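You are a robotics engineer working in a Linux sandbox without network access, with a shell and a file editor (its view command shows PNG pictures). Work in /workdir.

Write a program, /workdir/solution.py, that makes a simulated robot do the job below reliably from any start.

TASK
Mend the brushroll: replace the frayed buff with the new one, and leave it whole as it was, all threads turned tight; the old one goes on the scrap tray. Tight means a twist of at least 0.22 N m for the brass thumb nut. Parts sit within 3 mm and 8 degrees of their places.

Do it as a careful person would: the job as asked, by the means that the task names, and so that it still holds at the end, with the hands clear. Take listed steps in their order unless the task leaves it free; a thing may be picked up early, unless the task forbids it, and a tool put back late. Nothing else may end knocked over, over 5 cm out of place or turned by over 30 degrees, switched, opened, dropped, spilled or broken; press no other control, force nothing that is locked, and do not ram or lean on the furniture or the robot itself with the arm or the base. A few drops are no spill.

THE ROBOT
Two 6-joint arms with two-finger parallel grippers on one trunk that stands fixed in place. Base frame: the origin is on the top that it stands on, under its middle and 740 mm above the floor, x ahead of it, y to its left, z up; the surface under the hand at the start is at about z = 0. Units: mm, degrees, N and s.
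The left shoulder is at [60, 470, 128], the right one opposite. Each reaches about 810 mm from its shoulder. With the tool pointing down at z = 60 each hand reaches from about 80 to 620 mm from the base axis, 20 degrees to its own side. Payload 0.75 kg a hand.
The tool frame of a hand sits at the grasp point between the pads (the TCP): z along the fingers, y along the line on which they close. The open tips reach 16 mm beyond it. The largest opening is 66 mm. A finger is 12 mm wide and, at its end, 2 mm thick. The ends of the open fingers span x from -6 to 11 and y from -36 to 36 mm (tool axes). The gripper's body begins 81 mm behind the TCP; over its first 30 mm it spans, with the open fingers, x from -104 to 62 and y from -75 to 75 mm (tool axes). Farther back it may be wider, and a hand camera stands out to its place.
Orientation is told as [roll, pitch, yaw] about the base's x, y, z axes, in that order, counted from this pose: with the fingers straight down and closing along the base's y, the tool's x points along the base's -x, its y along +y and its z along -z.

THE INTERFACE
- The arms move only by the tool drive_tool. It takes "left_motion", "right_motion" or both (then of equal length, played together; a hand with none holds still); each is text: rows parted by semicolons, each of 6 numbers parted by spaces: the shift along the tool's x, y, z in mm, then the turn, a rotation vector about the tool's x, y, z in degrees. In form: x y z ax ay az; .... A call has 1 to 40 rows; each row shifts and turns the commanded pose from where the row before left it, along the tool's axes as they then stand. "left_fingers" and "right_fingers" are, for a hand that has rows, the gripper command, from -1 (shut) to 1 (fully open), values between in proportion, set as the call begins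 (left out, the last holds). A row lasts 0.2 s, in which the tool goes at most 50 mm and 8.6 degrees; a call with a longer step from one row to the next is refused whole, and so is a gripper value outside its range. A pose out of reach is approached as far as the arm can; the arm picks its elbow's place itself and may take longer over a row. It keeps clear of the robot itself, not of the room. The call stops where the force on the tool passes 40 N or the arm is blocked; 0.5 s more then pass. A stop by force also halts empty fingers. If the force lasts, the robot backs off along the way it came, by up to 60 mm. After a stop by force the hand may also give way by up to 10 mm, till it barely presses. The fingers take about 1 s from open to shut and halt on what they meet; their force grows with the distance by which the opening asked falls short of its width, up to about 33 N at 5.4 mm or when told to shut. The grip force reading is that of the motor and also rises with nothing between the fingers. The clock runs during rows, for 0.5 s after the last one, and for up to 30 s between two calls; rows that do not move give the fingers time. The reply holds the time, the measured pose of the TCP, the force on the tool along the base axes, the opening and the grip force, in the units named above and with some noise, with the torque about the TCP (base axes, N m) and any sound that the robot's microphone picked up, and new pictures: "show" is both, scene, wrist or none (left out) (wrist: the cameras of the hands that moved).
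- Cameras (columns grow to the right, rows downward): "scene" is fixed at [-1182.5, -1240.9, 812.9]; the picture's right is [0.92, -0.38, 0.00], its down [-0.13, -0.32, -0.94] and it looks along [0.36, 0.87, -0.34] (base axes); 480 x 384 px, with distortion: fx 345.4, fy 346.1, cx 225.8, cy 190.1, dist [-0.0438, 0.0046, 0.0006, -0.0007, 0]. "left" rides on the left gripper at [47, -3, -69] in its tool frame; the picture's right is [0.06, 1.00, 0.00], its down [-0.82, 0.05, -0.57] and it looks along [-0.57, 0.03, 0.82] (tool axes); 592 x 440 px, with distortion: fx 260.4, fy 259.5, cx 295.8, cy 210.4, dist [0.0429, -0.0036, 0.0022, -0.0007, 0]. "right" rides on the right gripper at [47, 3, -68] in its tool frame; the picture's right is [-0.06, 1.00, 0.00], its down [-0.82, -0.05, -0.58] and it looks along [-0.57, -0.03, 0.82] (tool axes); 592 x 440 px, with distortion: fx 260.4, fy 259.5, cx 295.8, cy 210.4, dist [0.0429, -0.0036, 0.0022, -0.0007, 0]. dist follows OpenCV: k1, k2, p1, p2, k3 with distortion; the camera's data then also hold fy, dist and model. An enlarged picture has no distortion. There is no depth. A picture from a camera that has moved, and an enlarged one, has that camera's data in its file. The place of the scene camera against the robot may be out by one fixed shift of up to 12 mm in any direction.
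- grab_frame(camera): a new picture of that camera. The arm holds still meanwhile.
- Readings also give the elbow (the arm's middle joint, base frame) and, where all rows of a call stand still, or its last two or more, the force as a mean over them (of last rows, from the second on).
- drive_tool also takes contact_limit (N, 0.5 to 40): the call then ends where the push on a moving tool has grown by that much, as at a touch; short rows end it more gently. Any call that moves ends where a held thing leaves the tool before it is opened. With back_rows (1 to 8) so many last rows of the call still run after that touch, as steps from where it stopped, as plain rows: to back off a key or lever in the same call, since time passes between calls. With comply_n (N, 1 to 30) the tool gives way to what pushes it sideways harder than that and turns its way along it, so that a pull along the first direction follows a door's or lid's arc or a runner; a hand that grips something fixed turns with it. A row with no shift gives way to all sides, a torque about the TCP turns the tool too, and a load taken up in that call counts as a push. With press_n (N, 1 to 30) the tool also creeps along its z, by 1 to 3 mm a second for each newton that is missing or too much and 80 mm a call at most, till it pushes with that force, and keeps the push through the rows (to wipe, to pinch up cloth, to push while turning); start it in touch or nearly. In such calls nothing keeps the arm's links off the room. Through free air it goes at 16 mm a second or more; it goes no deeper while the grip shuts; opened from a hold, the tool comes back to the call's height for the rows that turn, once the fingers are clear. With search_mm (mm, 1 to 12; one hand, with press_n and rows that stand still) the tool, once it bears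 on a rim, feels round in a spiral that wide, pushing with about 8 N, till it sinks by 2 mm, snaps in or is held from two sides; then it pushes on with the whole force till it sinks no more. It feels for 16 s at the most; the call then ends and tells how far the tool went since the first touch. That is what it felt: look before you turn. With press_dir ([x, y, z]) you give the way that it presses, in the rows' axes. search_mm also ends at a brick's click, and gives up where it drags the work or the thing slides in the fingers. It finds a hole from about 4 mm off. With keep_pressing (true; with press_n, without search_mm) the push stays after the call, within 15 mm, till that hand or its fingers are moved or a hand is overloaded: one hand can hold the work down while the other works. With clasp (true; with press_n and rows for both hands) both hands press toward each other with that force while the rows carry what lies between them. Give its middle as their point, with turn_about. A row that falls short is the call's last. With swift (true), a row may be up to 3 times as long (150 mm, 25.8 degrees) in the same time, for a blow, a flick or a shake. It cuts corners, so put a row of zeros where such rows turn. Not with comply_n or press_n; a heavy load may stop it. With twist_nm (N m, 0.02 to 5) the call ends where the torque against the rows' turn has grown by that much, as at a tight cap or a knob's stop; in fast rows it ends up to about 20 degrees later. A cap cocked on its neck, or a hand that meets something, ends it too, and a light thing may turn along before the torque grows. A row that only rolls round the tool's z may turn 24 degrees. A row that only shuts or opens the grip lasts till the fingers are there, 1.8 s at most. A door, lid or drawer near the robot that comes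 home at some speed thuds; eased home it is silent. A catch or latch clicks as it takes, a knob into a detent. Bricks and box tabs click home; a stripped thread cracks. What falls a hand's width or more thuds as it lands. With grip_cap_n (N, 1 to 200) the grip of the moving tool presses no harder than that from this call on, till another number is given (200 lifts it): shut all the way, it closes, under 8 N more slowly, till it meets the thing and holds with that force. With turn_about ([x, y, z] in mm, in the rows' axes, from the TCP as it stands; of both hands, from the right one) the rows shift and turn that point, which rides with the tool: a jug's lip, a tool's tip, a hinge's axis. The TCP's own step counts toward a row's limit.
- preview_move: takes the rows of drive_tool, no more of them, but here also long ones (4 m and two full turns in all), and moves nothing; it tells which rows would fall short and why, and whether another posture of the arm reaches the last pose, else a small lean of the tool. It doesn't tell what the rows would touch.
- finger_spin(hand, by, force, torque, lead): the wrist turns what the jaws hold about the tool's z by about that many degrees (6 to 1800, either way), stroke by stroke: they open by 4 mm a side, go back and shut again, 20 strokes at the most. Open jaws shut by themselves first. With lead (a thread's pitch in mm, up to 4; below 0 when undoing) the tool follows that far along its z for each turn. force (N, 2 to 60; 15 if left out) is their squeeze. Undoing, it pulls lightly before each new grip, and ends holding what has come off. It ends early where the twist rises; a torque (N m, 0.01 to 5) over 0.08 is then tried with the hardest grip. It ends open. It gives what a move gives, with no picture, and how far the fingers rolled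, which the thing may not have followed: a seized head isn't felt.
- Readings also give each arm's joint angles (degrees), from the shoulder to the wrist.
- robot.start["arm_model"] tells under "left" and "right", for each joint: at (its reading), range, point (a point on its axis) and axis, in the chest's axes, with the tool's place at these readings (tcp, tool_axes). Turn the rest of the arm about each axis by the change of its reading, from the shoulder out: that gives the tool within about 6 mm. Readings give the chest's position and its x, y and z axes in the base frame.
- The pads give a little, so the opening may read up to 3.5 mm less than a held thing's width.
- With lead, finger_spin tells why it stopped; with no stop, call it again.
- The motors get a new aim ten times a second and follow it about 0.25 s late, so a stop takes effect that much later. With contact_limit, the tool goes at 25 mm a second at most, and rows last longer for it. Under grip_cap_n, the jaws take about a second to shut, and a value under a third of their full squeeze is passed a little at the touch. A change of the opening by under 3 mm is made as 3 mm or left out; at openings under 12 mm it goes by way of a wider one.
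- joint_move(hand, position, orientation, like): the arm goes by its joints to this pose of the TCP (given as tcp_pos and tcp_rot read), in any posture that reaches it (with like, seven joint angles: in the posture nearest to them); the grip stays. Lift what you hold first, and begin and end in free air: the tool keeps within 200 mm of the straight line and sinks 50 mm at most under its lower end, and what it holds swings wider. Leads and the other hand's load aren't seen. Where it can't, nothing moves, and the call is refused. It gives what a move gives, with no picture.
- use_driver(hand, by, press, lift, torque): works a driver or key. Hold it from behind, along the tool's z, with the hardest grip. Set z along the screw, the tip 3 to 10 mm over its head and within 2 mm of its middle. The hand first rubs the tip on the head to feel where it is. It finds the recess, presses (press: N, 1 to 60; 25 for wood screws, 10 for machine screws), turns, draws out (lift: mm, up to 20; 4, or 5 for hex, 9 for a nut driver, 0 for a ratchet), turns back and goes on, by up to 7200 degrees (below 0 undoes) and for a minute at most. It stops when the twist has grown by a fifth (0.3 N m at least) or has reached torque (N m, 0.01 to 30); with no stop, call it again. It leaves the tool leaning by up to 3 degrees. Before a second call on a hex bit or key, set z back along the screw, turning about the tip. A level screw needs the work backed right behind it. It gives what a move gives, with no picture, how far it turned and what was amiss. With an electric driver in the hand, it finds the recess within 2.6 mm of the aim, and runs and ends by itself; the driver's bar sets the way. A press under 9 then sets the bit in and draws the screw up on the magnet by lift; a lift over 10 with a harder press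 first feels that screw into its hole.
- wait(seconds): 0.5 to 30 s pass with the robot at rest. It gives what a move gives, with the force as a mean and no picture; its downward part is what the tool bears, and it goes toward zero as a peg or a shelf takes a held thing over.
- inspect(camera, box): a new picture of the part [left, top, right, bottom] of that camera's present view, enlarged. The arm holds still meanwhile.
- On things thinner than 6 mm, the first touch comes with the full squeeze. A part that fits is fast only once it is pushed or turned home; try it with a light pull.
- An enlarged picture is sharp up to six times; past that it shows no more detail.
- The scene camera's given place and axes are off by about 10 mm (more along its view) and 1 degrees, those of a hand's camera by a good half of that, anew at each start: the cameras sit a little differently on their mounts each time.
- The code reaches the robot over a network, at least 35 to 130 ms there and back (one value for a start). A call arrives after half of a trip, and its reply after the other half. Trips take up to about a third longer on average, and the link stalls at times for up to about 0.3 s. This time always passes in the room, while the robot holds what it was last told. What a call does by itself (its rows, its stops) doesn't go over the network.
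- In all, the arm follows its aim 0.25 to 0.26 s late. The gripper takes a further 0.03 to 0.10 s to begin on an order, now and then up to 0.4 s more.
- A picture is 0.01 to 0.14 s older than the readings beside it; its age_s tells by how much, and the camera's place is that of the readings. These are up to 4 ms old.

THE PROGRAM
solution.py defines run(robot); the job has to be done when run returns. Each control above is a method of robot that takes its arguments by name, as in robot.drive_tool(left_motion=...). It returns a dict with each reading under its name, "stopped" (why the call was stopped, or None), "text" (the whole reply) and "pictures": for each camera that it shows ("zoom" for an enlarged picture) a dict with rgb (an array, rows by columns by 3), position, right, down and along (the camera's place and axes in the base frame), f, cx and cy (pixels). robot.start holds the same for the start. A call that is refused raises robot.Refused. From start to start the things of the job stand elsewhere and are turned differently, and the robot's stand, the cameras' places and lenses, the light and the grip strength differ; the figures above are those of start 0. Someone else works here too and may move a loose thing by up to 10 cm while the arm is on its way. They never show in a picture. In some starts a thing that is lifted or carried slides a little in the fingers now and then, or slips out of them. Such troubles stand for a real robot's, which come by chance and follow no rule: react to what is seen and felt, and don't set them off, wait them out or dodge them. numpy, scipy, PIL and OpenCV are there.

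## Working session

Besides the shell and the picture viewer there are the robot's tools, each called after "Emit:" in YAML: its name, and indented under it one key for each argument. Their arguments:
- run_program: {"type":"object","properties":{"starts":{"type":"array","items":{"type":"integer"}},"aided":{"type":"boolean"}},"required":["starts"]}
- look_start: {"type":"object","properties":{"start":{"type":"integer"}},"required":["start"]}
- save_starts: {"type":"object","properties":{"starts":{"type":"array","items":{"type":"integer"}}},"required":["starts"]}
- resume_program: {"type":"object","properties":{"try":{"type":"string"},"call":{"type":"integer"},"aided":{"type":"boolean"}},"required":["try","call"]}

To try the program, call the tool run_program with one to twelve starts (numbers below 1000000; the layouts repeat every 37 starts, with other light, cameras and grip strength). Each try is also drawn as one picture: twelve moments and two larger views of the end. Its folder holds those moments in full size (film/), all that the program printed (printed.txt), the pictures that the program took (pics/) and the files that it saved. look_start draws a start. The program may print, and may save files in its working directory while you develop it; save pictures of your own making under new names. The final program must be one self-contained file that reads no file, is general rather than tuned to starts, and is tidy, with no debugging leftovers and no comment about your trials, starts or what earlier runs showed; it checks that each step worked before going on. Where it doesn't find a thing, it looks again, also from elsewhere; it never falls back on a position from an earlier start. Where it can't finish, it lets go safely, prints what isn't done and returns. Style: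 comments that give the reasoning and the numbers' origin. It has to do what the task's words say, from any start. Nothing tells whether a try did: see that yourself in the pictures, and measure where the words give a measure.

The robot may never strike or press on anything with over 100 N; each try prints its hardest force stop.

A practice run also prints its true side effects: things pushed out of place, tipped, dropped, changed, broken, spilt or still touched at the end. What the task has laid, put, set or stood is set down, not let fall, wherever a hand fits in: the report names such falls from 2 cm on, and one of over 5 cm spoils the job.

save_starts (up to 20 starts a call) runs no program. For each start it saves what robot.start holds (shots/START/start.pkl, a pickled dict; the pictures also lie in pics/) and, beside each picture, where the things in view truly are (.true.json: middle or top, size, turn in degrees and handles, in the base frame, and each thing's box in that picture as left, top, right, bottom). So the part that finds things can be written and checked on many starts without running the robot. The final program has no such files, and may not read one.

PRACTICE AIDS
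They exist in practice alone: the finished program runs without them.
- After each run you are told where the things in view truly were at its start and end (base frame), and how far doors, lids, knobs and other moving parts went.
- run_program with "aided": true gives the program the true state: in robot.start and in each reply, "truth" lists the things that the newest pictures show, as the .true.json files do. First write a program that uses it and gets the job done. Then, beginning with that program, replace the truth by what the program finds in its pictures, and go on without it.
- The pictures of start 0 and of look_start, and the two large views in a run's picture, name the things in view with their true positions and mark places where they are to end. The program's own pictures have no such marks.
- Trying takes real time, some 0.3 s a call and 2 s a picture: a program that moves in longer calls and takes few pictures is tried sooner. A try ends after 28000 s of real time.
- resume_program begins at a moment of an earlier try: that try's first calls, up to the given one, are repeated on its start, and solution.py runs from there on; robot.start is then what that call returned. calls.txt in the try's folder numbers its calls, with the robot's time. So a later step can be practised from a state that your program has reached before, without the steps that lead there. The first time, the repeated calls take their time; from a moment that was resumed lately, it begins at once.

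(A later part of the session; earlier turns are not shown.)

View /workdir/m1.png

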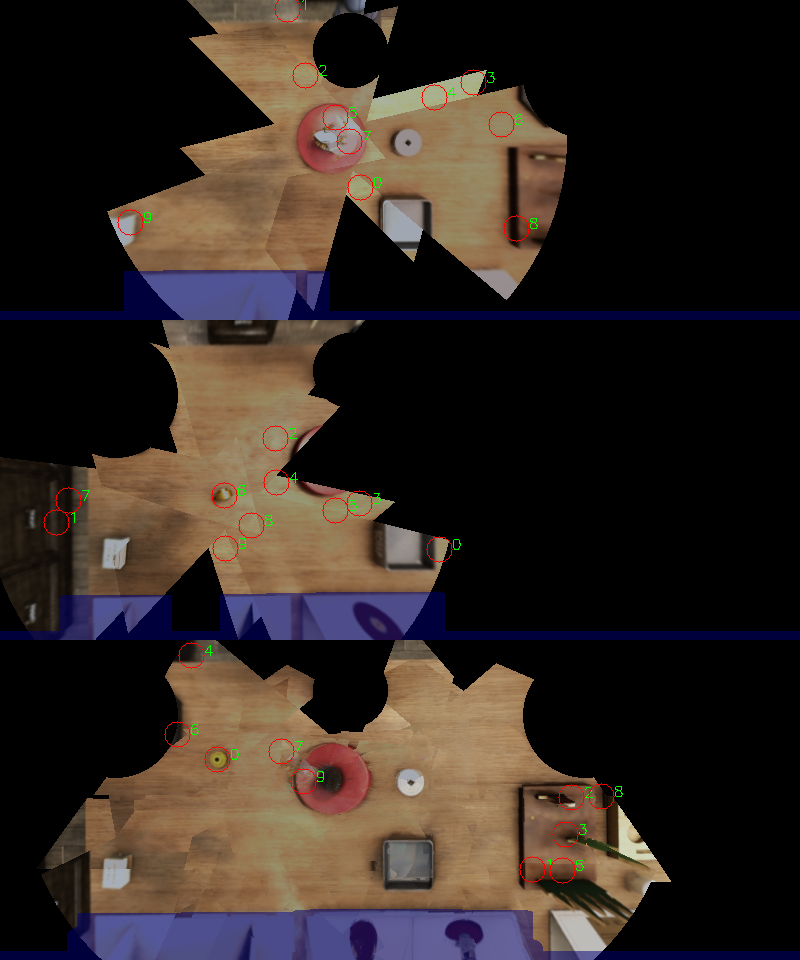

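```bash
cd /workdir && wc -l src/*.py && cat build.py && cat src/a_base.py src/b_calib.py
```

```text
  180 src/a_base.py
  126 src/b_calib.py
  205 src/c_arm.py
  205 src/d_vision.py
  104 src/e_table.py
  213 src/f_look.py
  185 src/g_handle.py
  165 src/h_fetch.py
  108 src/j_job.py
 1491 total
import sys,glob,re
# build.py [final | extra.py]
src=''.join(open(f).read() for f in sorted(glob.glob('/workdir/src/*.py')))
if sys.argv[1:]==['final']:
    src=''.join(l for l in src.splitlines(True) if not l.rstrip().endswith('#D'))
else:
    src+=open("/workdir/dbg.py").read()+''.join(open(f).read() for f in sys.argv[1:])+"\nrun=guarded(run)\n"
compile(src,'solution.py','exec'); open('/workdir/solution.py','w').write(src); print(len(src.splitlines()),'lines')
from contextlib import suppress

import cv2
import numpy as np
from scipy.optimize import least_squares, minimize
from scipy.spatial.transform import Rotation

UP = np.array([0.0, 0.0, 1.0])
TOOL_DOWN = np.diag([-1.0, 1.0, -1.0])
MOVING = [0, 1, 3, 4, 5, 6]          # the third of the seven listed joints is fixed


class Trouble(Exception):
    """A step that could not be done."""


class Mishap(Trouble):
    """A step that failed but may be tried again after a fresh look."""


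class Astray(Mishap):
    """A mishap that shows the map of the table to be out of date."""


def rot(vec):
    """Rotation matrix of a rotation vector in degrees."""
    return cv2.Rodrigues(np.radians(np.asarray(vec, float)))[0]


def rotvec(R):
    return Rotation.from_matrix(R).as_rotvec(degrees=True)


def from_rpy(rpy):
    return Rotation.from_euler("xyz", rpy, degrees=True).as_matrix() @ TOOL_DOWN


def to_rpy(R):
    return Rotation.from_matrix(R @ TOOL_DOWN).as_euler("xyz", degrees=True)


def down(yaw, lean=0.0, roll=0.0):
    """Fingers down at this yaw; with lean > 0 they point ahead, away from the camera's side."""
    return rot([0, 0, yaw]) @ rot([0, -lean, 0]) @ rot([roll, 0, 0]) @ TOOL_DOWN


def yaw_of(R):
    return np.degrees(np.arctan2(-R[0, 1], R[1, 1]))


def heading(deg):
    return np.array([np.cos(np.radians(deg)), np.sin(np.radians(deg)), 0.0])


def bearing(v):
    return np.degrees(np.arctan2(v[1], v[0]))


def wrap(deg, period=360.0):
    return (deg + period / 2) % period - period / 2


def at(p, z):
    return np.array([p[0], p[1], z], float)


def flat(v):
    return float(np.hypot(v[0], v[1]))


def unit(v):
    return v / np.linalg.norm(v)


def tilt_of(v):
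    return np.degrees(np.arctan2(flat(v), v[2]))


def swing(a, b):
    """The smallest rotation that takes the unit vector a to b."""
    axis = np.cross(a, b)
    return rot(axis / max(np.linalg.norm(axis), 1e-9) * np.degrees(np.arctan2(np.linalg.norm(axis), a @ b)))


def nearest_rotation(M):
    u, _, vt = np.linalg.svd(M)
    return u @ vt


class Chain:
    """Forward and inverse kinematics of one arm, from the model that the robot gives."""

    def __init__(self, model, chest):
        self.zero = np.array(model["at"])[MOVING]
        self.axes = np.array([unit(np.array(model["axis"][j])) for j in MOVING])
        self.points = np.array(model["point"])[MOVING] + chest
        self.limits = np.array(model["range"])[MOVING]
        self.tcp = np.array(model["tcp"]) + chest
        self.tool = nearest_rotation(np.array(model["tool_axes"]).T)

    def pose(self, q, with_jacobian=False):
        R, t, axes, points = np.eye(3), np.zeros(3), [], []
        for axis, point, angle in zip(self.axes, self.points, q - self.zero):
            axes.append(R @ axis)
            points.append(R @ point + t)
            turn = rot(axis * angle)
            t, R = t + R @ (point - turn @ point), R @ turn
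        p = R @ self.tcp + t
        if not with_jacobian:
            return p, R @ self.tool
        axes = np.array(axes)
        return p, R @ self.tool, np.vstack([np.radians(np.cross(axes, p - np.array(points))).T, axes.T])

    def angles(self, p, R, q):
        """Joint angles near q for the pose, and whether they reach it within their ranges."""
        q = np.array(q, float)
        for _ in range(40):
            p0, R0, J = self.pose(q, True)
            miss = np.r_[p - p0, rotvec(R @ R0.T)]
            if abs(miss).max() < 1e-3:
                return q, bool(((q > self.limits[:, 0]) & (q < self.limits[:, 1])).all())
            step = np.linalg.solve(J.T @ J + 1e-4 * np.eye(6), J.T @ miss)
            q += step * min(1.0, 20 / abs(step).max())
        return q, False


class View:
    """A hand camera's picture; its place follows the arm's calibration."""

    def __init__(self, arm, picture):
        self.arm, self.rgb = arm, picture["rgb"]
        self.f = np.array([picture["f"], picture.get("fy") or picture["f"]])
        self.centre = np.array([picture["cx"], picture["cy"]])
        self.dist = np.zeros(5) if picture.get("dist") is None else np.array(picture["dist"], float)
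        R = nearest_rotation(np.c_[picture["right"], picture["down"], picture["along"]]) @ arm.mount[1].T
        self.q = arm.chain.angles(picture["position"] - R @ arm.mount[0], R, arm.q)[0]
        self.width, self.load = arm.width, arm.load
        self.p, self.R = arm.camera_pose(self.q, arm.errors)

    def tool(self):
        return self.arm.pose(self.q)

    def project(self, points):
        """Pixels of points in the base frame; those far outside the view land at -99."""
        local = (np.asarray(points, float) - self.p) @ self.R
        depth = np.maximum(local[..., 2], 1e-3)
        x, y = local[..., 0] / depth, local[..., 1] / depth
        r2 = x * x + y * y
        k1, k2, p1, p2, _ = self.dist
        radial = 1 + k1 * r2 + k2 * r2 * r2
        uv = np.stack([x * radial + 2 * p1 * x * y + p2 * (r2 + 2 * x * x),
                       y * radial + p1 * (r2 + 2 * y * y) + 2 * p2 * x * y], -1) * self.f + self.centre
        return np.where((r2 < 3)[..., None], uv, -99.0)

    def rays(self, uv):
        K = np.array([[self.f[0], 0, self.centre[0]], [0, self.f[1], self.centre[1]], [0, 0, 1]])
        xy = cv2.undistortPoints(np.asarray(uv, float).reshape(-1, 1, 2), K, self.dist).reshape(-1, 2)
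        return np.c_[xy, np.ones(len(xy))] @ self.R.T

    def on_level(self, uv, z):
        d = self.rays(uv)
        return self.p + d * (z - self.p[2]) / d[:, 2:]

    def inside(self, uv, margin=2):
        h, w = self.rgb.shape[:2]
        return (uv[..., 0] > margin) & (uv[..., 0] < w - 1 - margin) & (uv[..., 1] > margin) & (uv[..., 1] < h - 1 - margin)

    def past_fingers(self, points):
        """Which points no finger hides: those short of the tips (tool x 11, z 16), and those between the jaws."""
        p, R = self.tool()
        eye, sight = (self.p - p) @ R, (points - self.p) @ R
        short = sight[..., 0] * (18 - eye[2]) > sight[..., 2] * (max(11, self.load) + 2 - eye[0])
        between = abs(eye[1] + sight[..., 1] * (eye[0] + 18) / np.maximum(-sight[..., 0], 1e-6)) < self.width / 2 - 2
        return short if self.load else short | between

    def sample(self, points, image=None):
        """Colours at a 2-D array of points, and where these are in the picture."""
        uv = self.project(points).astype(np.float32)
        colours = cv2.remap(self.rgb if image is None else image, uv[..., 0], uv[..., 1], cv2.INTER_LINEAR)
        return colours, self.inside(uv)


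# ---------------------------------------------------------------- the table, and calibration on its grain

MAP_ORIGIN = np.array([0.0, -520.0])
MAP_SHAPE = (480, 1040)              # 1 mm cells: the top between the robot and the leaflets


def map_points(z=0.0):
    x, y = np.meshgrid(np.arange(MAP_SHAPE[0]) + MAP_ORIGIN[0], np.arange(MAP_SHAPE[1]) + MAP_ORIGIN[1], indexing="ij")
    return np.stack([x, y, np.full_like(x, z)], -1)


def disc(radius):
    return cv2.getStructuringElement(cv2.MORPH_ELLIPSE, (2 * radius + 1, 2 * radius + 1))


def tint(rgb):
    """Log ratios red/green and green/blue: nearly free of the light's strength."""
    g = np.log(rgb.astype(np.float32) + 6)
    return np.stack([g[..., 0] - g[..., 1], g[..., 1] - g[..., 2]], -1)


def bare_wood(top, seen):
    """Cells of a top view that have the table's colour, which is the commonest warm one in it."""
    soft = cv2.GaussianBlur(top, (0, 0), 1.5)
    t, light = tint(soft), soft.max(-1)
    warm = seen & (light > 45) & (t[..., 0] > 0.06) & (t[..., 0] < 0.6) & (t[..., 1] > 0.08) & (t[..., 1] < 0.9)
    if warm.sum() < 500:
        return warm
    usual = np.median(t[warm], 0)
    near = warm & (abs(t[..., 0] - usual[0]) < 0.16) & (abs(t[..., 1] - usual[1]) < 0.25)
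    return near & (light > 0.35 * np.median(light[warm]))


def grain(view):
    """The wood's fine pattern as seen from above, and where whole patches of it are in view."""
    points = map_points()
    top, seen = view.sample(points)
    seen &= np.linalg.norm(points - view.p, axis=-1) < 1.55 * view.p[2]
    level = np.log(top.astype(np.float32).mean(-1) + 5)
    pattern = cv2.GaussianBlur(level, (0, 0), 1.1) - cv2.GaussianBlur(level, (0, 0), 4.5)
    wood = cv2.morphologyEx(bare_wood(top, seen).astype(np.uint8), cv2.MORPH_CLOSE, disc(2))
    return pattern, cv2.erode(wood, np.ones((41, 41), np.uint8), borderValue=0)


def match_grain(a, b, reach, most=120):
    """Table points that look alike in two top views, up to reach mm apart."""
    half, edge = 16, 16 + reach
    both = (a[1] & b[1])[edge:-edge - 1:12, edge:-edge - 1:12]
    cells = np.argwhere(both) * 12 + edge
    pairs = []
    for x, y in cells[::max(1, len(cells) // most)]:
        score = cv2.matchTemplate(b[0][x - edge:x + edge + 1, y - edge:y + edge + 1],
                                  a[0][x - half:x + half + 1, y - half:y + half + 1], cv2.TM_CCOEFF_NORMED)
        u, v = np.unravel_index(score.argmax(), score.shape)
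        if score[u, v] > 0.6 and min(u, v) > 0 and max(u, v) < 2 * reach:
            pairs.append([x, y, x + u - reach + peak(*score[u - 1:u + 2, v]), y + v - reach + peak(*score[u, v - 1:v + 2])])
    return np.array(pairs).reshape(-1, 2, 2) + MAP_ORIGIN


def peak(left, middle, right):
    """Offset of the top of the parabola through three samples."""
    return 0.5 * (left - right) / np.minimum(left - 2 * middle + right, -1e-9)


# Expected size of an arm's errors: six joint zeros (degrees), then the camera's seat (mm, degrees).
ERROR_SPREAD = np.array([0.8, 0.6, 0.6, 3, 3, 3, 4, 4, 4, 0.7, 0.7, 0.7])
READING_SPREAD = np.array([0.2, 0.2, 0.2, 0.04, 0.04, 0.04])


def calibrate(arms, views, reaches):
    """Fit the arms' errors so that all views agree on where the table's grain lies.

    Each view may also depart a little from its arm's model, as readings do.
    Returns the median disagreement in mm, and the number of points on which the two arms agree."""
    first = 12 * len(arms)
    spread = np.r_[np.tile(ERROR_SPREAD, len(arms)), np.tile(READING_SPREAD, len(views))]
    x = np.r_[np.concatenate([arm.errors for arm in arms]), np.zeros(6 * len(views))]

    def camera(k):
        """Pose of view k and its derivative by all unknowns."""
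        view, i, j = views[k], 12 * arms.index(views[k].arm), first + 6 * k
        p, R = view.arm.camera_pose(view.q, x[i:i + 12])
        D = np.zeros((6, len(x)))
        for n, step in enumerate(np.eye(12) * 0.01):
            p1, R1 = view.arm.camera_pose(view.q, x[i:i + 12] + step)
            D[:, i + n] = np.r_[p1 - p, rotvec(R1 @ R.T)] / 0.01
        D[:, j:j + 6] = np.eye(6)
        return p + x[j:j + 3], rot(x[j + 3:j + 6]) @ R, D

    def ground(cam, rays):
        p, R, _ = cam
        arm_of = rays @ R.T
        arm_of *= -p[2] / arm_of[:, 2:]
        slide = np.eye(3)[None, :2] - (arm_of[:, :2] / arm_of[:, 2:])[:, :, None] * UP
        return (p + arm_of)[:, :2], np.concatenate([slide, np.radians(np.cross(arm_of[:, None], slide))], 2).reshape(-1, 6)

    for reach in reaches:
        tops = [grain(view) for view in views]
        links = []
        for i in range(len(views)):
            for j in range(i):
                pairs = match_grain(tops[i], tops[j], reach)
                if len(pairs) >= 6:
                    rays = [(np.c_[pairs[:, n], np.zeros(len(pairs))] - views[k].p) @ views[k].R for n, k in enumerate((i, j))]
                    links.append((i, j, *rays))
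        if not links:
            return np.inf, 0
        for scale in np.geomspace(reach / 4, 0.3, 10):
            cams = [camera(k) for k in range(len(views))]
            H, g, misses = np.diag(spread ** -2.0), x / spread ** 2, []
            for i, j, rays_i, rays_j in links:
                (a, Ja), (b, Jb) = ground(cams[i], rays_i), ground(cams[j], rays_j)
                misses.append(np.linalg.norm(a - b, axis=1))
                weight = np.repeat(1 / (1 + (misses[-1] / scale) ** 2) ** 2, 2) / 0.4 ** 2
                J, D = np.c_[Ja, -Jb], np.r_[cams[i][2], cams[j][2]]
                H += D.T @ (J.T * weight @ J) @ D
                g += D.T @ (J.T * weight @ (a - b).ravel())
            x -= np.linalg.solve(H, g)
        for k, view in enumerate(views):
            view.p, view.R, _ = camera(k)
    for n, arm in enumerate(arms):
        arm.errors = x[12 * n:12 * n + 12].copy()
    shared = sum(int((m < 0.6).sum()) for (i, j, *_), m in zip(links, misses) if views[i].arm is not views[j].arm)
    return float(np.median(np.concatenate(misses))), shared
```

```bash
cd /workdir && cat src/c_arm.py
```

```text
# ---------------------------------------------------------------- one arm

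STRETCH = 594.0                      # shoulder to wrist with the elbow still a little bent (links of 306 and 300 mm)
HAND = 200.0                         # wrist to TCP
OPEN = 66.0
HARDEST = 200.0                      # a cap on the grip that never takes effect
CRUISE = 182.0                       # TCP height at which a held part passes 25 mm over the spindle
SLACK = np.array([0.3, 0.6, 0.45, 0.6, 0.5, 0.45])   # degrees by which friction typically holds each joint back


class Arm:
    """One arm, moved and read in true (calibrated) poses."""

    def __init__(self, robot, name):
        self.robot, self.name = robot, name
        self.side = 1 if name == "left" else -1
        self.chain = Chain(robot.start["arm_model"][name], np.array(robot.start["chest position"]))
        self.shoulder = self.chain.points[1]
        self.errors = np.zeros(12)
        self.read(robot.start)
        self.aim = self.q.copy()         # the commanded joint angles; rows count from them
        self.lags = np.array([-SLACK, SLACK])   # command less reading after a move down, and up, each joint's scale
        self.load = 0.0                  # radius of what the hand holds
        picture = robot.start["pictures"][name]
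        p, R = self.chain.pose(self.q)
        self.mount = (R.T @ (picture["position"] - p),
                      R.T @ nearest_rotation(np.c_[picture["right"], picture["down"], picture["along"]]))
        self.lens = View(self, picture)

    def read(self, reply):
        get = lambda key: np.array(reply[f"{self.name}_{key}"])
        self.q = self.chain.angles(get("tcp_pos"), from_rpy(get("tcp_rot")), get("joint angles")[MOVING])[0]
        self.force, self.torque, self.width = get("wrist_force"), get("torque"), float(get("width"))
        self.reply, self.squeeze = reply, float(get("gripper_force"))  #D
        return reply

    def camera_pose(self, q, errors):
        p, R = self.chain.pose(q + errors[:6])
        return p + R @ (self.mount[0] + errors[6:9]), R @ rot(errors[9:]) @ self.mount[1]

    def pose(self, q=None):
        return self.chain.pose((self.q if q is None else q) + self.errors[:6])

    def facing(self, p):
        """The yaw at which the wrist is untwisted over p."""
        return bearing(p - self.shoulder)

    def ceiling(self, p):
        """The greatest height that the TCP reaches over p with the fingers down."""
        return np.sqrt(np.maximum(STRETCH ** 2 - ((p - self.shoulder)[..., :2] ** 2).sum(-1), 0)) + self.shoulder[2] - HAND

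    def in_reach(self, p):
        """The point itself or, if it is too far out or in, the nearest one at its height that the TCP reaches."""
        span = np.sqrt(STRETCH ** 2 - (p[2] + HAND - self.shoulder[2]) ** 2)
        return at(self.shoulder + heading(self.facing(p)) * np.clip(flat(p - self.shoulder), 170, span), p[2])

    def joints_for(self, p, R):
        near = self.aim + self.errors[:6]
        near[5] += self.side * (self.twist(p, R) - self.twist(*self.pose(self.aim)))
        return self.chain.angles(np.asarray(p, float), R, near)[0] - self.errors[:6]

    def twist(self, p, R):
        return wrap(yaw_of(R) - self.facing(p))

    def rows(self, start, end):
        """Rows from one posture to another, each with the posture at its end; halved till the robot allows them."""
        (p0, R0), (p, R) = self.chain.pose(start), self.chain.pose(end)
        row = np.r_[R0.T @ (p - p0), rotvec(R0.T @ R)]
        if np.linalg.norm(row[:3]) < 49 and np.linalg.norm(row[3:]) < (8.5 if abs(row[:5]).max() > 0.05 else 23.9):
            return [(" ".join(f"{v:.4f}" for v in row), end)]
        return self.rows(start, (start + end) / 2) + self.rows((start + end) / 2, end)

    def play(self, joints, opening=None, **options):
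        """Drive through these postures. Returns why the robot stopped short, or None."""
        if opening is not None:
            options[f"{self.name}_fingers"] = float(np.clip(2 * opening / OPEN - 1, -1, 1))
        rows = [row for start, end in zip([self.aim] + joints, joints) for row in self.rows(start, end)]
        for first in range(0, len(rows), 40):
            texts, ends = zip(*rows[first:first + 40])
            try:
                stopped = self.read(self.robot.drive_tool(**{f"{self.name}_motion": "; ".join(texts)}, **options))["stopped"]
            except self.robot.Refused as refusal:
                raise Mishap(f"a move was refused ({refusal})") from None
            if not stopped and abs(ends[-1] - self.q).max() > 12:
                stopped = "it fell far short"
            self.aim = np.array(self.q if stopped else ends[-1])
            if stopped:
                st(self, 'STOPPED')  #D
                if self.load and "left the tool" in stopped:
                    raise Mishap("the hand felt its load go")
                return stopped
        return None

    def line(self, p, R, step, start):
        """Joint angles along the straight way to a pose; the wrist turns the way that its range allows."""
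        p0, R0 = self.pose(start)
        p, twist = np.asarray(p, float), (self.twist(p0, R0), self.twist(p, R))
        lean = [rotvec(down(yaw_of(M)).T @ M) for M in (R0, R)]
        turn = abs(twist[1] - twist[0]) + abs(wrap(self.facing(p) - self.facing(p0))) + np.linalg.norm(lean[1] - lean[0])
        n = int(max(1, np.ceil(np.linalg.norm(p - p0) / step), np.ceil(turn / 8)))
        joints, q = [], start + self.errors[:6]
        for share in np.arange(1, n + 1) / n:
            point = p0 + share * (p - p0)
            axes = down(self.facing(point) + np.interp(share, (0, 1), twist)) @ rot(lean[0] + share * (lean[1] - lean[0]))
            q, reached = self.chain.angles(point, axes, q)
            if not reached:
                raise Mishap(f"{point.round()} is out of the {self.name} arm's reach")
            joints.append(q - self.errors[:6])
        return joints

    def follow(self, joints):
        """Drive through free air, where any stop is a mishap."""
        if self.play(joints):
            raise Mishap(f"the {self.name} arm was stopped on its way")

    def go(self, p, R, step=35.0):
        joints = self.line(p, R, step, self.aim)
        self.follow(joints + joints[-1:])

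    def travel(self, p, R, height=CRUISE):
        """Up, across above everything, and down. Far out, where the arm can't be that high, it slopes."""
        start, R0 = self.pose(self.aim)
        corners = [(start, R0), (p, R)] if flat(p - start) > 15 or abs(wrap(yaw_of(R) - yaw_of(R0))) > 10 else []
        joints = [self.aim]
        for (end, axes), order in zip(corners, (1, -1)):
            top = max(height, end[2])
            for point in [at(end, max(end[2], min(top, self.ceiling(end)))), self.in_reach(at(end, top))][::order]:
                joints += self.line(point, axes, 35, joints[-1])
        joints += self.line(p, R, 25, joints[-1])
        self.follow(joints[1:] + joints[-1:])

    def settle(self, p, R, within):
        """Come to rest at a pose.

        The joints stick and slip by about half a degree, so small corrections fail. The last 12 mm
        are driven again and again instead, each joint's command leading by the lag that it has shown."""
        self.go(p + 12 * UP, R)
        goal = self.joints_for(p, R)
        way = np.where(goal - self.aim > 0.05, 1, -1)
        run_up = way * np.maximum(abs(goal - self.aim), 1.5 * SLACK)
        onward, backward = ((way + 1) // 2, range(6)), ((1 - way) // 2, range(6))
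        for attempt in range(12):
            self.follow([goal - run_up + self.lags[backward]] * 2)
            if attempt:
                self.lags[backward] += np.clip(goal - run_up - self.q, -1, 1) / min(attempt, 2)
            self.follow([goal - share * run_up + self.lags[onward] for share in (1, 0.7, 0.45, 0.25, 0.1, 0)])
            self.lags[onward] += np.clip(goal - self.q, -1, 1) / min(attempt + 1, 3)
            miss = self.pose()[0] - p
            if miss[2] > 6 and self.force[2] > 12:
                self.lags = np.array([-SLACK, SLACK])
                raise Mishap(f"the {self.name} hand has come down on something")
            if flat(miss) < within * (1 + 0.08 * attempt) and abs(miss[2]) < 2.5:
                break
        log('  settled', attempt, miss, to_rpy(self.pose()[1]), self.lags.ravel())  #D

    def glide(self, p, R, step=5.0, push=8.0):
        """Move straight and without leaning, in steps that are corrected from the readings.

        It gives up once it has fallen behind under a force of push N. Returns the mm that it fell short."""
        way = unit(p - self.pose()[0])
        joints = self.line(p, R, step, self.q)
        change = joints[-1] - self.q
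        lead = np.where(abs(change) > 0.4, np.where(change > 0, self.lags[1], self.lags[0]), self.lags.mean(0))
        for q in joints + joints[-1:] * 3:
            stopped = self.play([(self.aim + q + lead) / 2, q + lead])
            behind = (self.pose(q)[0] - self.pose()[0]) @ way
            st(self, '   glide')  #D
            if stopped or (behind > 2 and -self.force @ way > push) or (q is joints[-1] and behind < 1.5):
                break
            lead += 0.5 * np.clip(np.where(abs(q - self.q) > 0.5 * SLACK, q - self.q, 0), -1, 1)
        return (p - self.pose()[0]) @ way

    def roll(self, degrees, rate=20.0, **options):
        """Turn the hand about its axis, anticlockwise from above, at rate degrees a row."""
        n = int(np.ceil(abs(degrees) / rate))
        return self.play([self.aim + np.eye(6)[5] * self.side * degrees * k / n for k in range(1, n + 1)], **options)

    def relax(self):
        """Stop pressing: command the posture that the arm is in."""
        self.play([self.q + self.lags.mean(0)])

    def shut(self, force, width=0.0):
        self.play([self.aim] * (4 if width else 1), width, grip_cap_n=force)

    def open(self, width=OPEN):
        self.play([self.aim], width)
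        self.load = 0.0

    def look(self):
        return seen_by(View(self, self.robot.grab_frame(camera=self.name)["pictures"][self.name]))  #D
        return View(self, self.robot.grab_frame(camera=self.name)["pictures"][self.name])

    def zoom(self, point, size):
        """An enlarged picture of what lies within size mm of a point."""
        lens = self.lens
        lens.p, lens.R = self.camera_pose(self.q, self.errors)
        u, v = lens.project(point)
        half = max(size * lens.f[0] / max((point - lens.p) @ lens.R[:, 2], 40), 40)
        h, w = lens.rgb.shape[:2]
        box = [int(np.clip(u - half, 0, w - 60)), int(np.clip(v - half, 0, h - 60)),
               int(np.clip(u + half, 60, w)), int(np.clip(v + half, 60, h))]
        return seen_by(View(self, self.robot.inspect(camera=self.name, box=box)["pictures"]["zoom"]))  #D
        return View(self, self.robot.inspect(camera=self.name, box=box)["pictures"]["zoom"])
```

```bash
cd /workdir && cat src/d_vision.py
```

```text
# ---------------------------------------------------------------- the parts, and their poses in close pictures

class Part:
    """A round part. rims and seams are the radii of the edges and of the thin dark lines on its top face."""

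    def __init__(self, name, seat, height, width, grip, rims, seams=(), underside=None):
        self.name, self.seat, self.height, self.width, self.grip = name, seat, height, width, grip
        self.top, self.rims, self.seams = seat + height, rims, seams
        # All its circles: radius, height above the part's middle, and whether they face up (1) or down (-1).
        self.circles = [(r, height / 2, 1) for r in rims + seams] + (underside or [(r, -height / 2, -1) for r in rims + seams])

    def rise(self, tilt):
        """The height of its middle above what it rests on, at a tilt in degrees."""
        return abs(heading(tilt)) @ [self.height / 2, self.width / 2, 0]


# Sizes in mm as measured on the brushroll; seat is the height of a part's underside on the spindle.
NUT = Part("thumb nut", 115, 19, 33, 25, (4.25, 16.6), underside=[(16.6, -4.5, -1), (10, -9.5, -1), (4.25, -9.5, -1)])
FLANGE = Part("flange", 103, 12, 41, 20, (20.8,))
RING = Part("tan ring", 85, 18, 53, 15, (9.05, 13.4, 22.35))
OLD = Part("frayed buff", 67, 18, 52, 15, (26.85,), (13.9, 20.85))
NEW = Part("new buff", 67, 18, 52, 15, (26.85,), (13.9, 20.85))
TIP = Part("spindle's tip", 130, 0, 6, 0, (3.0,))


class Face:
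    """A round face as seen: centre, normal, the share of its outlines that was found, and a side of its square hole."""

    def __init__(self, centre, normal, share, side=np.zeros(3)):
        self.centre, self.normal, self.share, self.side = centre, normal, share, side

    def moved(self, p, R):
        return Face(p + R @ self.centre, R @ self.normal, self.share, R @ self.side)


def plane_axes(normal):
    u = unit(np.cross(np.eye(3)[abs(normal).argmin()], normal))
    return np.array([u, np.cross(normal, u)])


def spokes_round(normal, count):
    angles = np.linspace(0, 2 * np.pi, count, endpoint=False)
    return np.c_[np.cos(angles), np.sin(angles)] @ plane_axes(normal)


def smooth(view, pixels):
    """A picture's colours on a root scale, which evens out the camera's grain, and blurred."""
    return cv2.GaussianBlur(np.sqrt(view.rgb.astype(np.float32) + 4), (0, 0), pixels)


def rectified(view, centre, normal, half, cell):
    """The picture as seen square on to a plane: colours, validity, points."""
    steps = np.arange(-round(half / cell), round(half / cell) + 1) * cell
    points = centre + np.stack(np.meshgrid(steps, steps, indexing="ij"), -1) @ plane_axes(normal)
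    pixels = cell * view.f[0] / np.linalg.norm(centre - view.p)
    colours, seen = view.sample(points, smooth(view, max(0.5 * pixels, 0.8)))
    return colours, seen, points


def edge_field(colours, seen, faint=0.12):
    """Edge directions as complex numbers of twice the angle, of size 1 at clear edges whatever the contrast."""
    a, b = np.gradient(cv2.GaussianBlur(colours, (0, 0), 0.8), axis=(0, 1))
    energy = (a * a + b * b).mean(-1)
    field = np.dstack([(a * a - b * b).mean(-1), (2 * a * b).mean(-1), energy])
    field = cv2.GaussianBlur(field * cv2.erode(seen.astype(np.uint8), disc(4))[..., None], (0, 0), 1.0)
    return (field[..., 0] + 1j * field[..., 1]) / (field[..., 2] + faint ** 2)


def correlate(field, kernel):
    return sum(cv2.filter2D(part(field).astype(np.float32), -1, part(kernel).astype(np.float32), borderType=cv2.BORDER_CONSTANT)
               for part in (np.real, np.imag))


def circle_kernel(radii, cell):
    """Correlated with an edge field, this gives 1 at the centre of perfect circles."""
    n = int(max(radii) / cell) + 3
    z = np.add.outer(np.arange(-n, n + 1), 1j * np.arange(-n, n + 1))
    weight = sum(np.exp(-0.5 * (abs(z) - r / cell) ** 2) / np.sqrt(r) for r in radii)
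    return weight / weight.sum() * np.exp(2j * np.angle(z))


def outline_points(view, image, part, centre, normal, reach):
    """Rays to the strongest edge (or darkest line) across each of the part's circles, with their radii."""
    spokes = spokes_round(normal, 72)
    steps = np.arange(-reach - 0.3, reach + 0.31, 0.05)
    rays, radii = [], []
    for radius in part.rims + part.seams:
        points = centre + spokes[:, None] * (radius + steps)[:, None]
        colours, seen = view.sample(points, image)
        before, after = colours[:, :-12] - colours[:, 6:-6], colours[:, 12:] - colours[:, 6:-6]
        strength = (before + after).mean(-1) if radius in part.seams else np.linalg.norm(colours[:, 9:-3] - colours[:, 3:-9], axis=-1)
        best = strength.argmax(1)
        good = seen.all(1) & (best > 0) & (best < strength.shape[1] - 1) & (strength.max(1) > 0.25)
        rays.append(points[good, best[good] + 6] - view.p)
        radii.append(np.full(good.sum(), radius))
    return np.concatenate(rays), np.concatenate(radii)


def fit_face(view, part, centre, normal, depth, tilt):
    """Fit the circles to the picture; depth (mm) and tilt (degrees) say how unsure the given plane is."""
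    image = smooth(view, 1.0)
    axes, sight = plane_axes(normal), unit(centre - view.p)

    def pose(x):
        return centre + x[:2] @ axes + x[2] * sight, rot(x[3:] @ axes) @ normal

    def misses(x):
        c, n = pose(x)
        return np.linalg.norm(view.p + rays * ((c - view.p) @ n / (rays @ n))[:, None] - c, axis=1) - radii

    x = np.zeros(5)
    for reach in (1.6, 1.0, 0.7):
        rays, radii = outline_points(view, image, part, *pose(x), reach * min(1, part.width / 12))
        if len(rays) < 12:
            return Face(centre, normal, 0.0)
        x = least_squares(lambda x: np.r_[misses(x), 0.4 * x[2:] / [depth, tilt, tilt]], x, loss="soft_l1", f_scale=0.15).x
    return Face(*pose(x), (abs(misses(x)) < 0.45).sum() / (72 * len(part.rims + part.seams)))


def square_side(view, face, inner=3.5, outer=8.3):
    """Direction of a side of the square hole: the commonest edge direction, taken modulo 90 degrees, round the centre."""
    colours, seen, points = rectified(view, face.centre, face.normal, outer + 1, 0.1)
    distance = np.linalg.norm(points - face.centre, axis=-1)
    edges = edge_field(colours, seen, 0.2)[(distance > inner) & (distance < outer)]
    angles = np.arange(0, 90, 0.25)
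    votes = np.exp(-0.5 * (wrap(np.degrees(np.angle(edges))[:, None] / 2 - angles, 90) / 4) ** 2).T @ abs(edges)
    return heading(angles[votes.argmax()])[:2] @ plane_axes(face.normal)


def is_yellow(view, face):
    """By the log ratio of green to blue, 15 mm from the centre: brass and tan have over 0.6, steel and cloth under 0.25."""
    colours, _ = view.sample(face.centre + 15 * spokes_round(face.normal, 72)[None])
    return np.median(tint(colours)[..., 1]) > 0.42


def find_face(view, part, centre, normal=UP, reach=12.0, depth=3.0, tilt=3.0):
    """The part's top face within reach mm of where it is expected, or None."""
    radii, cell = part.rims + part.seams, 0.2 if part is TIP else 0.4
    best = (-1.0, None)
    for shift in np.arange(-(depth // 3), depth // 3 + 1) * 3:
        colours, seen, points = rectified(view, centre + shift * normal, normal, reach + max(radii) + 2, cell)
        score = correlate(edge_field(colours, seen), circle_kernel(radii, cell))
        score[np.linalg.norm(points - centre - shift * normal, axis=-1) > reach] = -1
        best = max(best, (score.max(), points.reshape(-1, 3)[score.argmax()]), key=lambda found: found[0])
    face = fit_face(view, part, best[1], normal, depth, tilt)
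    face.score = best[0]; face.yellow = is_yellow(view, face)  #D
    face.side = square_side(view, face)
    return face


def contour(part, middle, normal, eye):
    """The points of a part's circles that show to an eye, and their tangents."""
    spokes, sight = spokes_round(normal, 36), unit(eye - middle)
    shown = [spokes[(side * normal @ sight > 0.2) | ((radius > part.width / 2 - 1) & (spokes @ sight > 0.2))]
             for radius, _, side in part.circles]
    points = [middle + level * normal + radius * out for (radius, level, _), out in zip(part.circles, shown)]
    return np.concatenate(points), np.cross(normal, np.concatenate(shown))


def find_tumbled(views, part, near):
    """The top face of a part that lies any way up within 25 mm of a place, from views all round it.

    All poses are tried against blurred edges, and the best are refined against sharper ones."""
    fields = []
    for view in views:
        edges = edge_field(smooth(view, 0.8), np.ones(view.rgb.shape[:2]))
        edges, pixels = np.dstack([edges.real, edges.imag]).astype(np.float32), view.f[0] / np.linalg.norm(near - view.p)
        fields.append({blur: cv2.GaussianBlur(edges, (0, 0), blur * pixels) for blur in (1.5, 0.6, 0.2)})

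    def agreement(middles, normal, blur):
        total, count, middle = np.zeros(len(middles)), 1, middles.mean(0)
        for view, field in zip(views, fields):
            points, tangents = contour(part, middle, normal, view.p)
            if len(points):
                uv, shifts = view.project(points), view.project(middles) - view.project(middle)
                across = -np.exp(2j * np.angle((view.project(points + tangents) - uv) @ [1j, 1]))
                found = cv2.remap(field[blur], (uv + shifts[:, None]).astype(np.float32), None, cv2.INTER_LINEAR)
                total, count = total + found[..., 0] @ across.real + found[..., 1] @ across.imag, count + len(points)
        return total / count

    def refined(middle, normal, blur):
        def turned(x):
            return rot(2 * x[3:] @ plane_axes(normal)) @ normal
        fit = minimize(lambda x: -agreement((middle + x[:3])[None], turned(x), blur)[0], np.zeros(5), method="Nelder-Mead",
                       options={"initial_simplex": 3 * blur * np.eye(6, 5, -1), "xatol": 0.1, "fatol": 1e-3})
        return -fit.fun, middle + fit.x[:3], turned(fit.x)

    steps, guesses = np.arange(-24, 25, 3.0), []
    grid = np.stack(np.meshgrid(steps, steps, np.arange(0, 21, 4.0)), -1).reshape(-1, 3)    # it may lie on the foot or a board
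    for tilt in range(0, 181 if part is NUT else 91, 10):
        middles = grid + at(near, part.rise(tilt))
        for turn in np.linspace(0, 360, int(36 * heading(tilt)[1]) + 1, endpoint=False):
            normal = rot(tilt * heading(turn)) @ UP
            scores = agreement(middles, normal, 1.5)
            guesses.append((scores.max(), middles[scores.argmax()], normal))
    for keep, blur in ((20, 0.6), (4, 0.2)):
        guesses = [refined(middle, normal, blur) for _, middle, normal in sorted(guesses, key=lambda guess: -guess[0])[:keep]]
    share, middle, normal = max(guesses, key=lambda guess: guess[0])
    normal = normal if part is NUT or normal[2] > 0 else -normal          # the other parts are alike on both sides
    # Seen edge on, a disc also fits long straight edges; but these fit as well when it is slid along them.
    slid = middle + np.outer([-0.6, 0.6], part.width * heading(bearing(normal) + 90))
    share -= 1.3 * max(0, *(agreement(other[None], normal, 0.6)[0] for other in slid))
    return Face(middle + normal * part.height / 2, normal, share)
```

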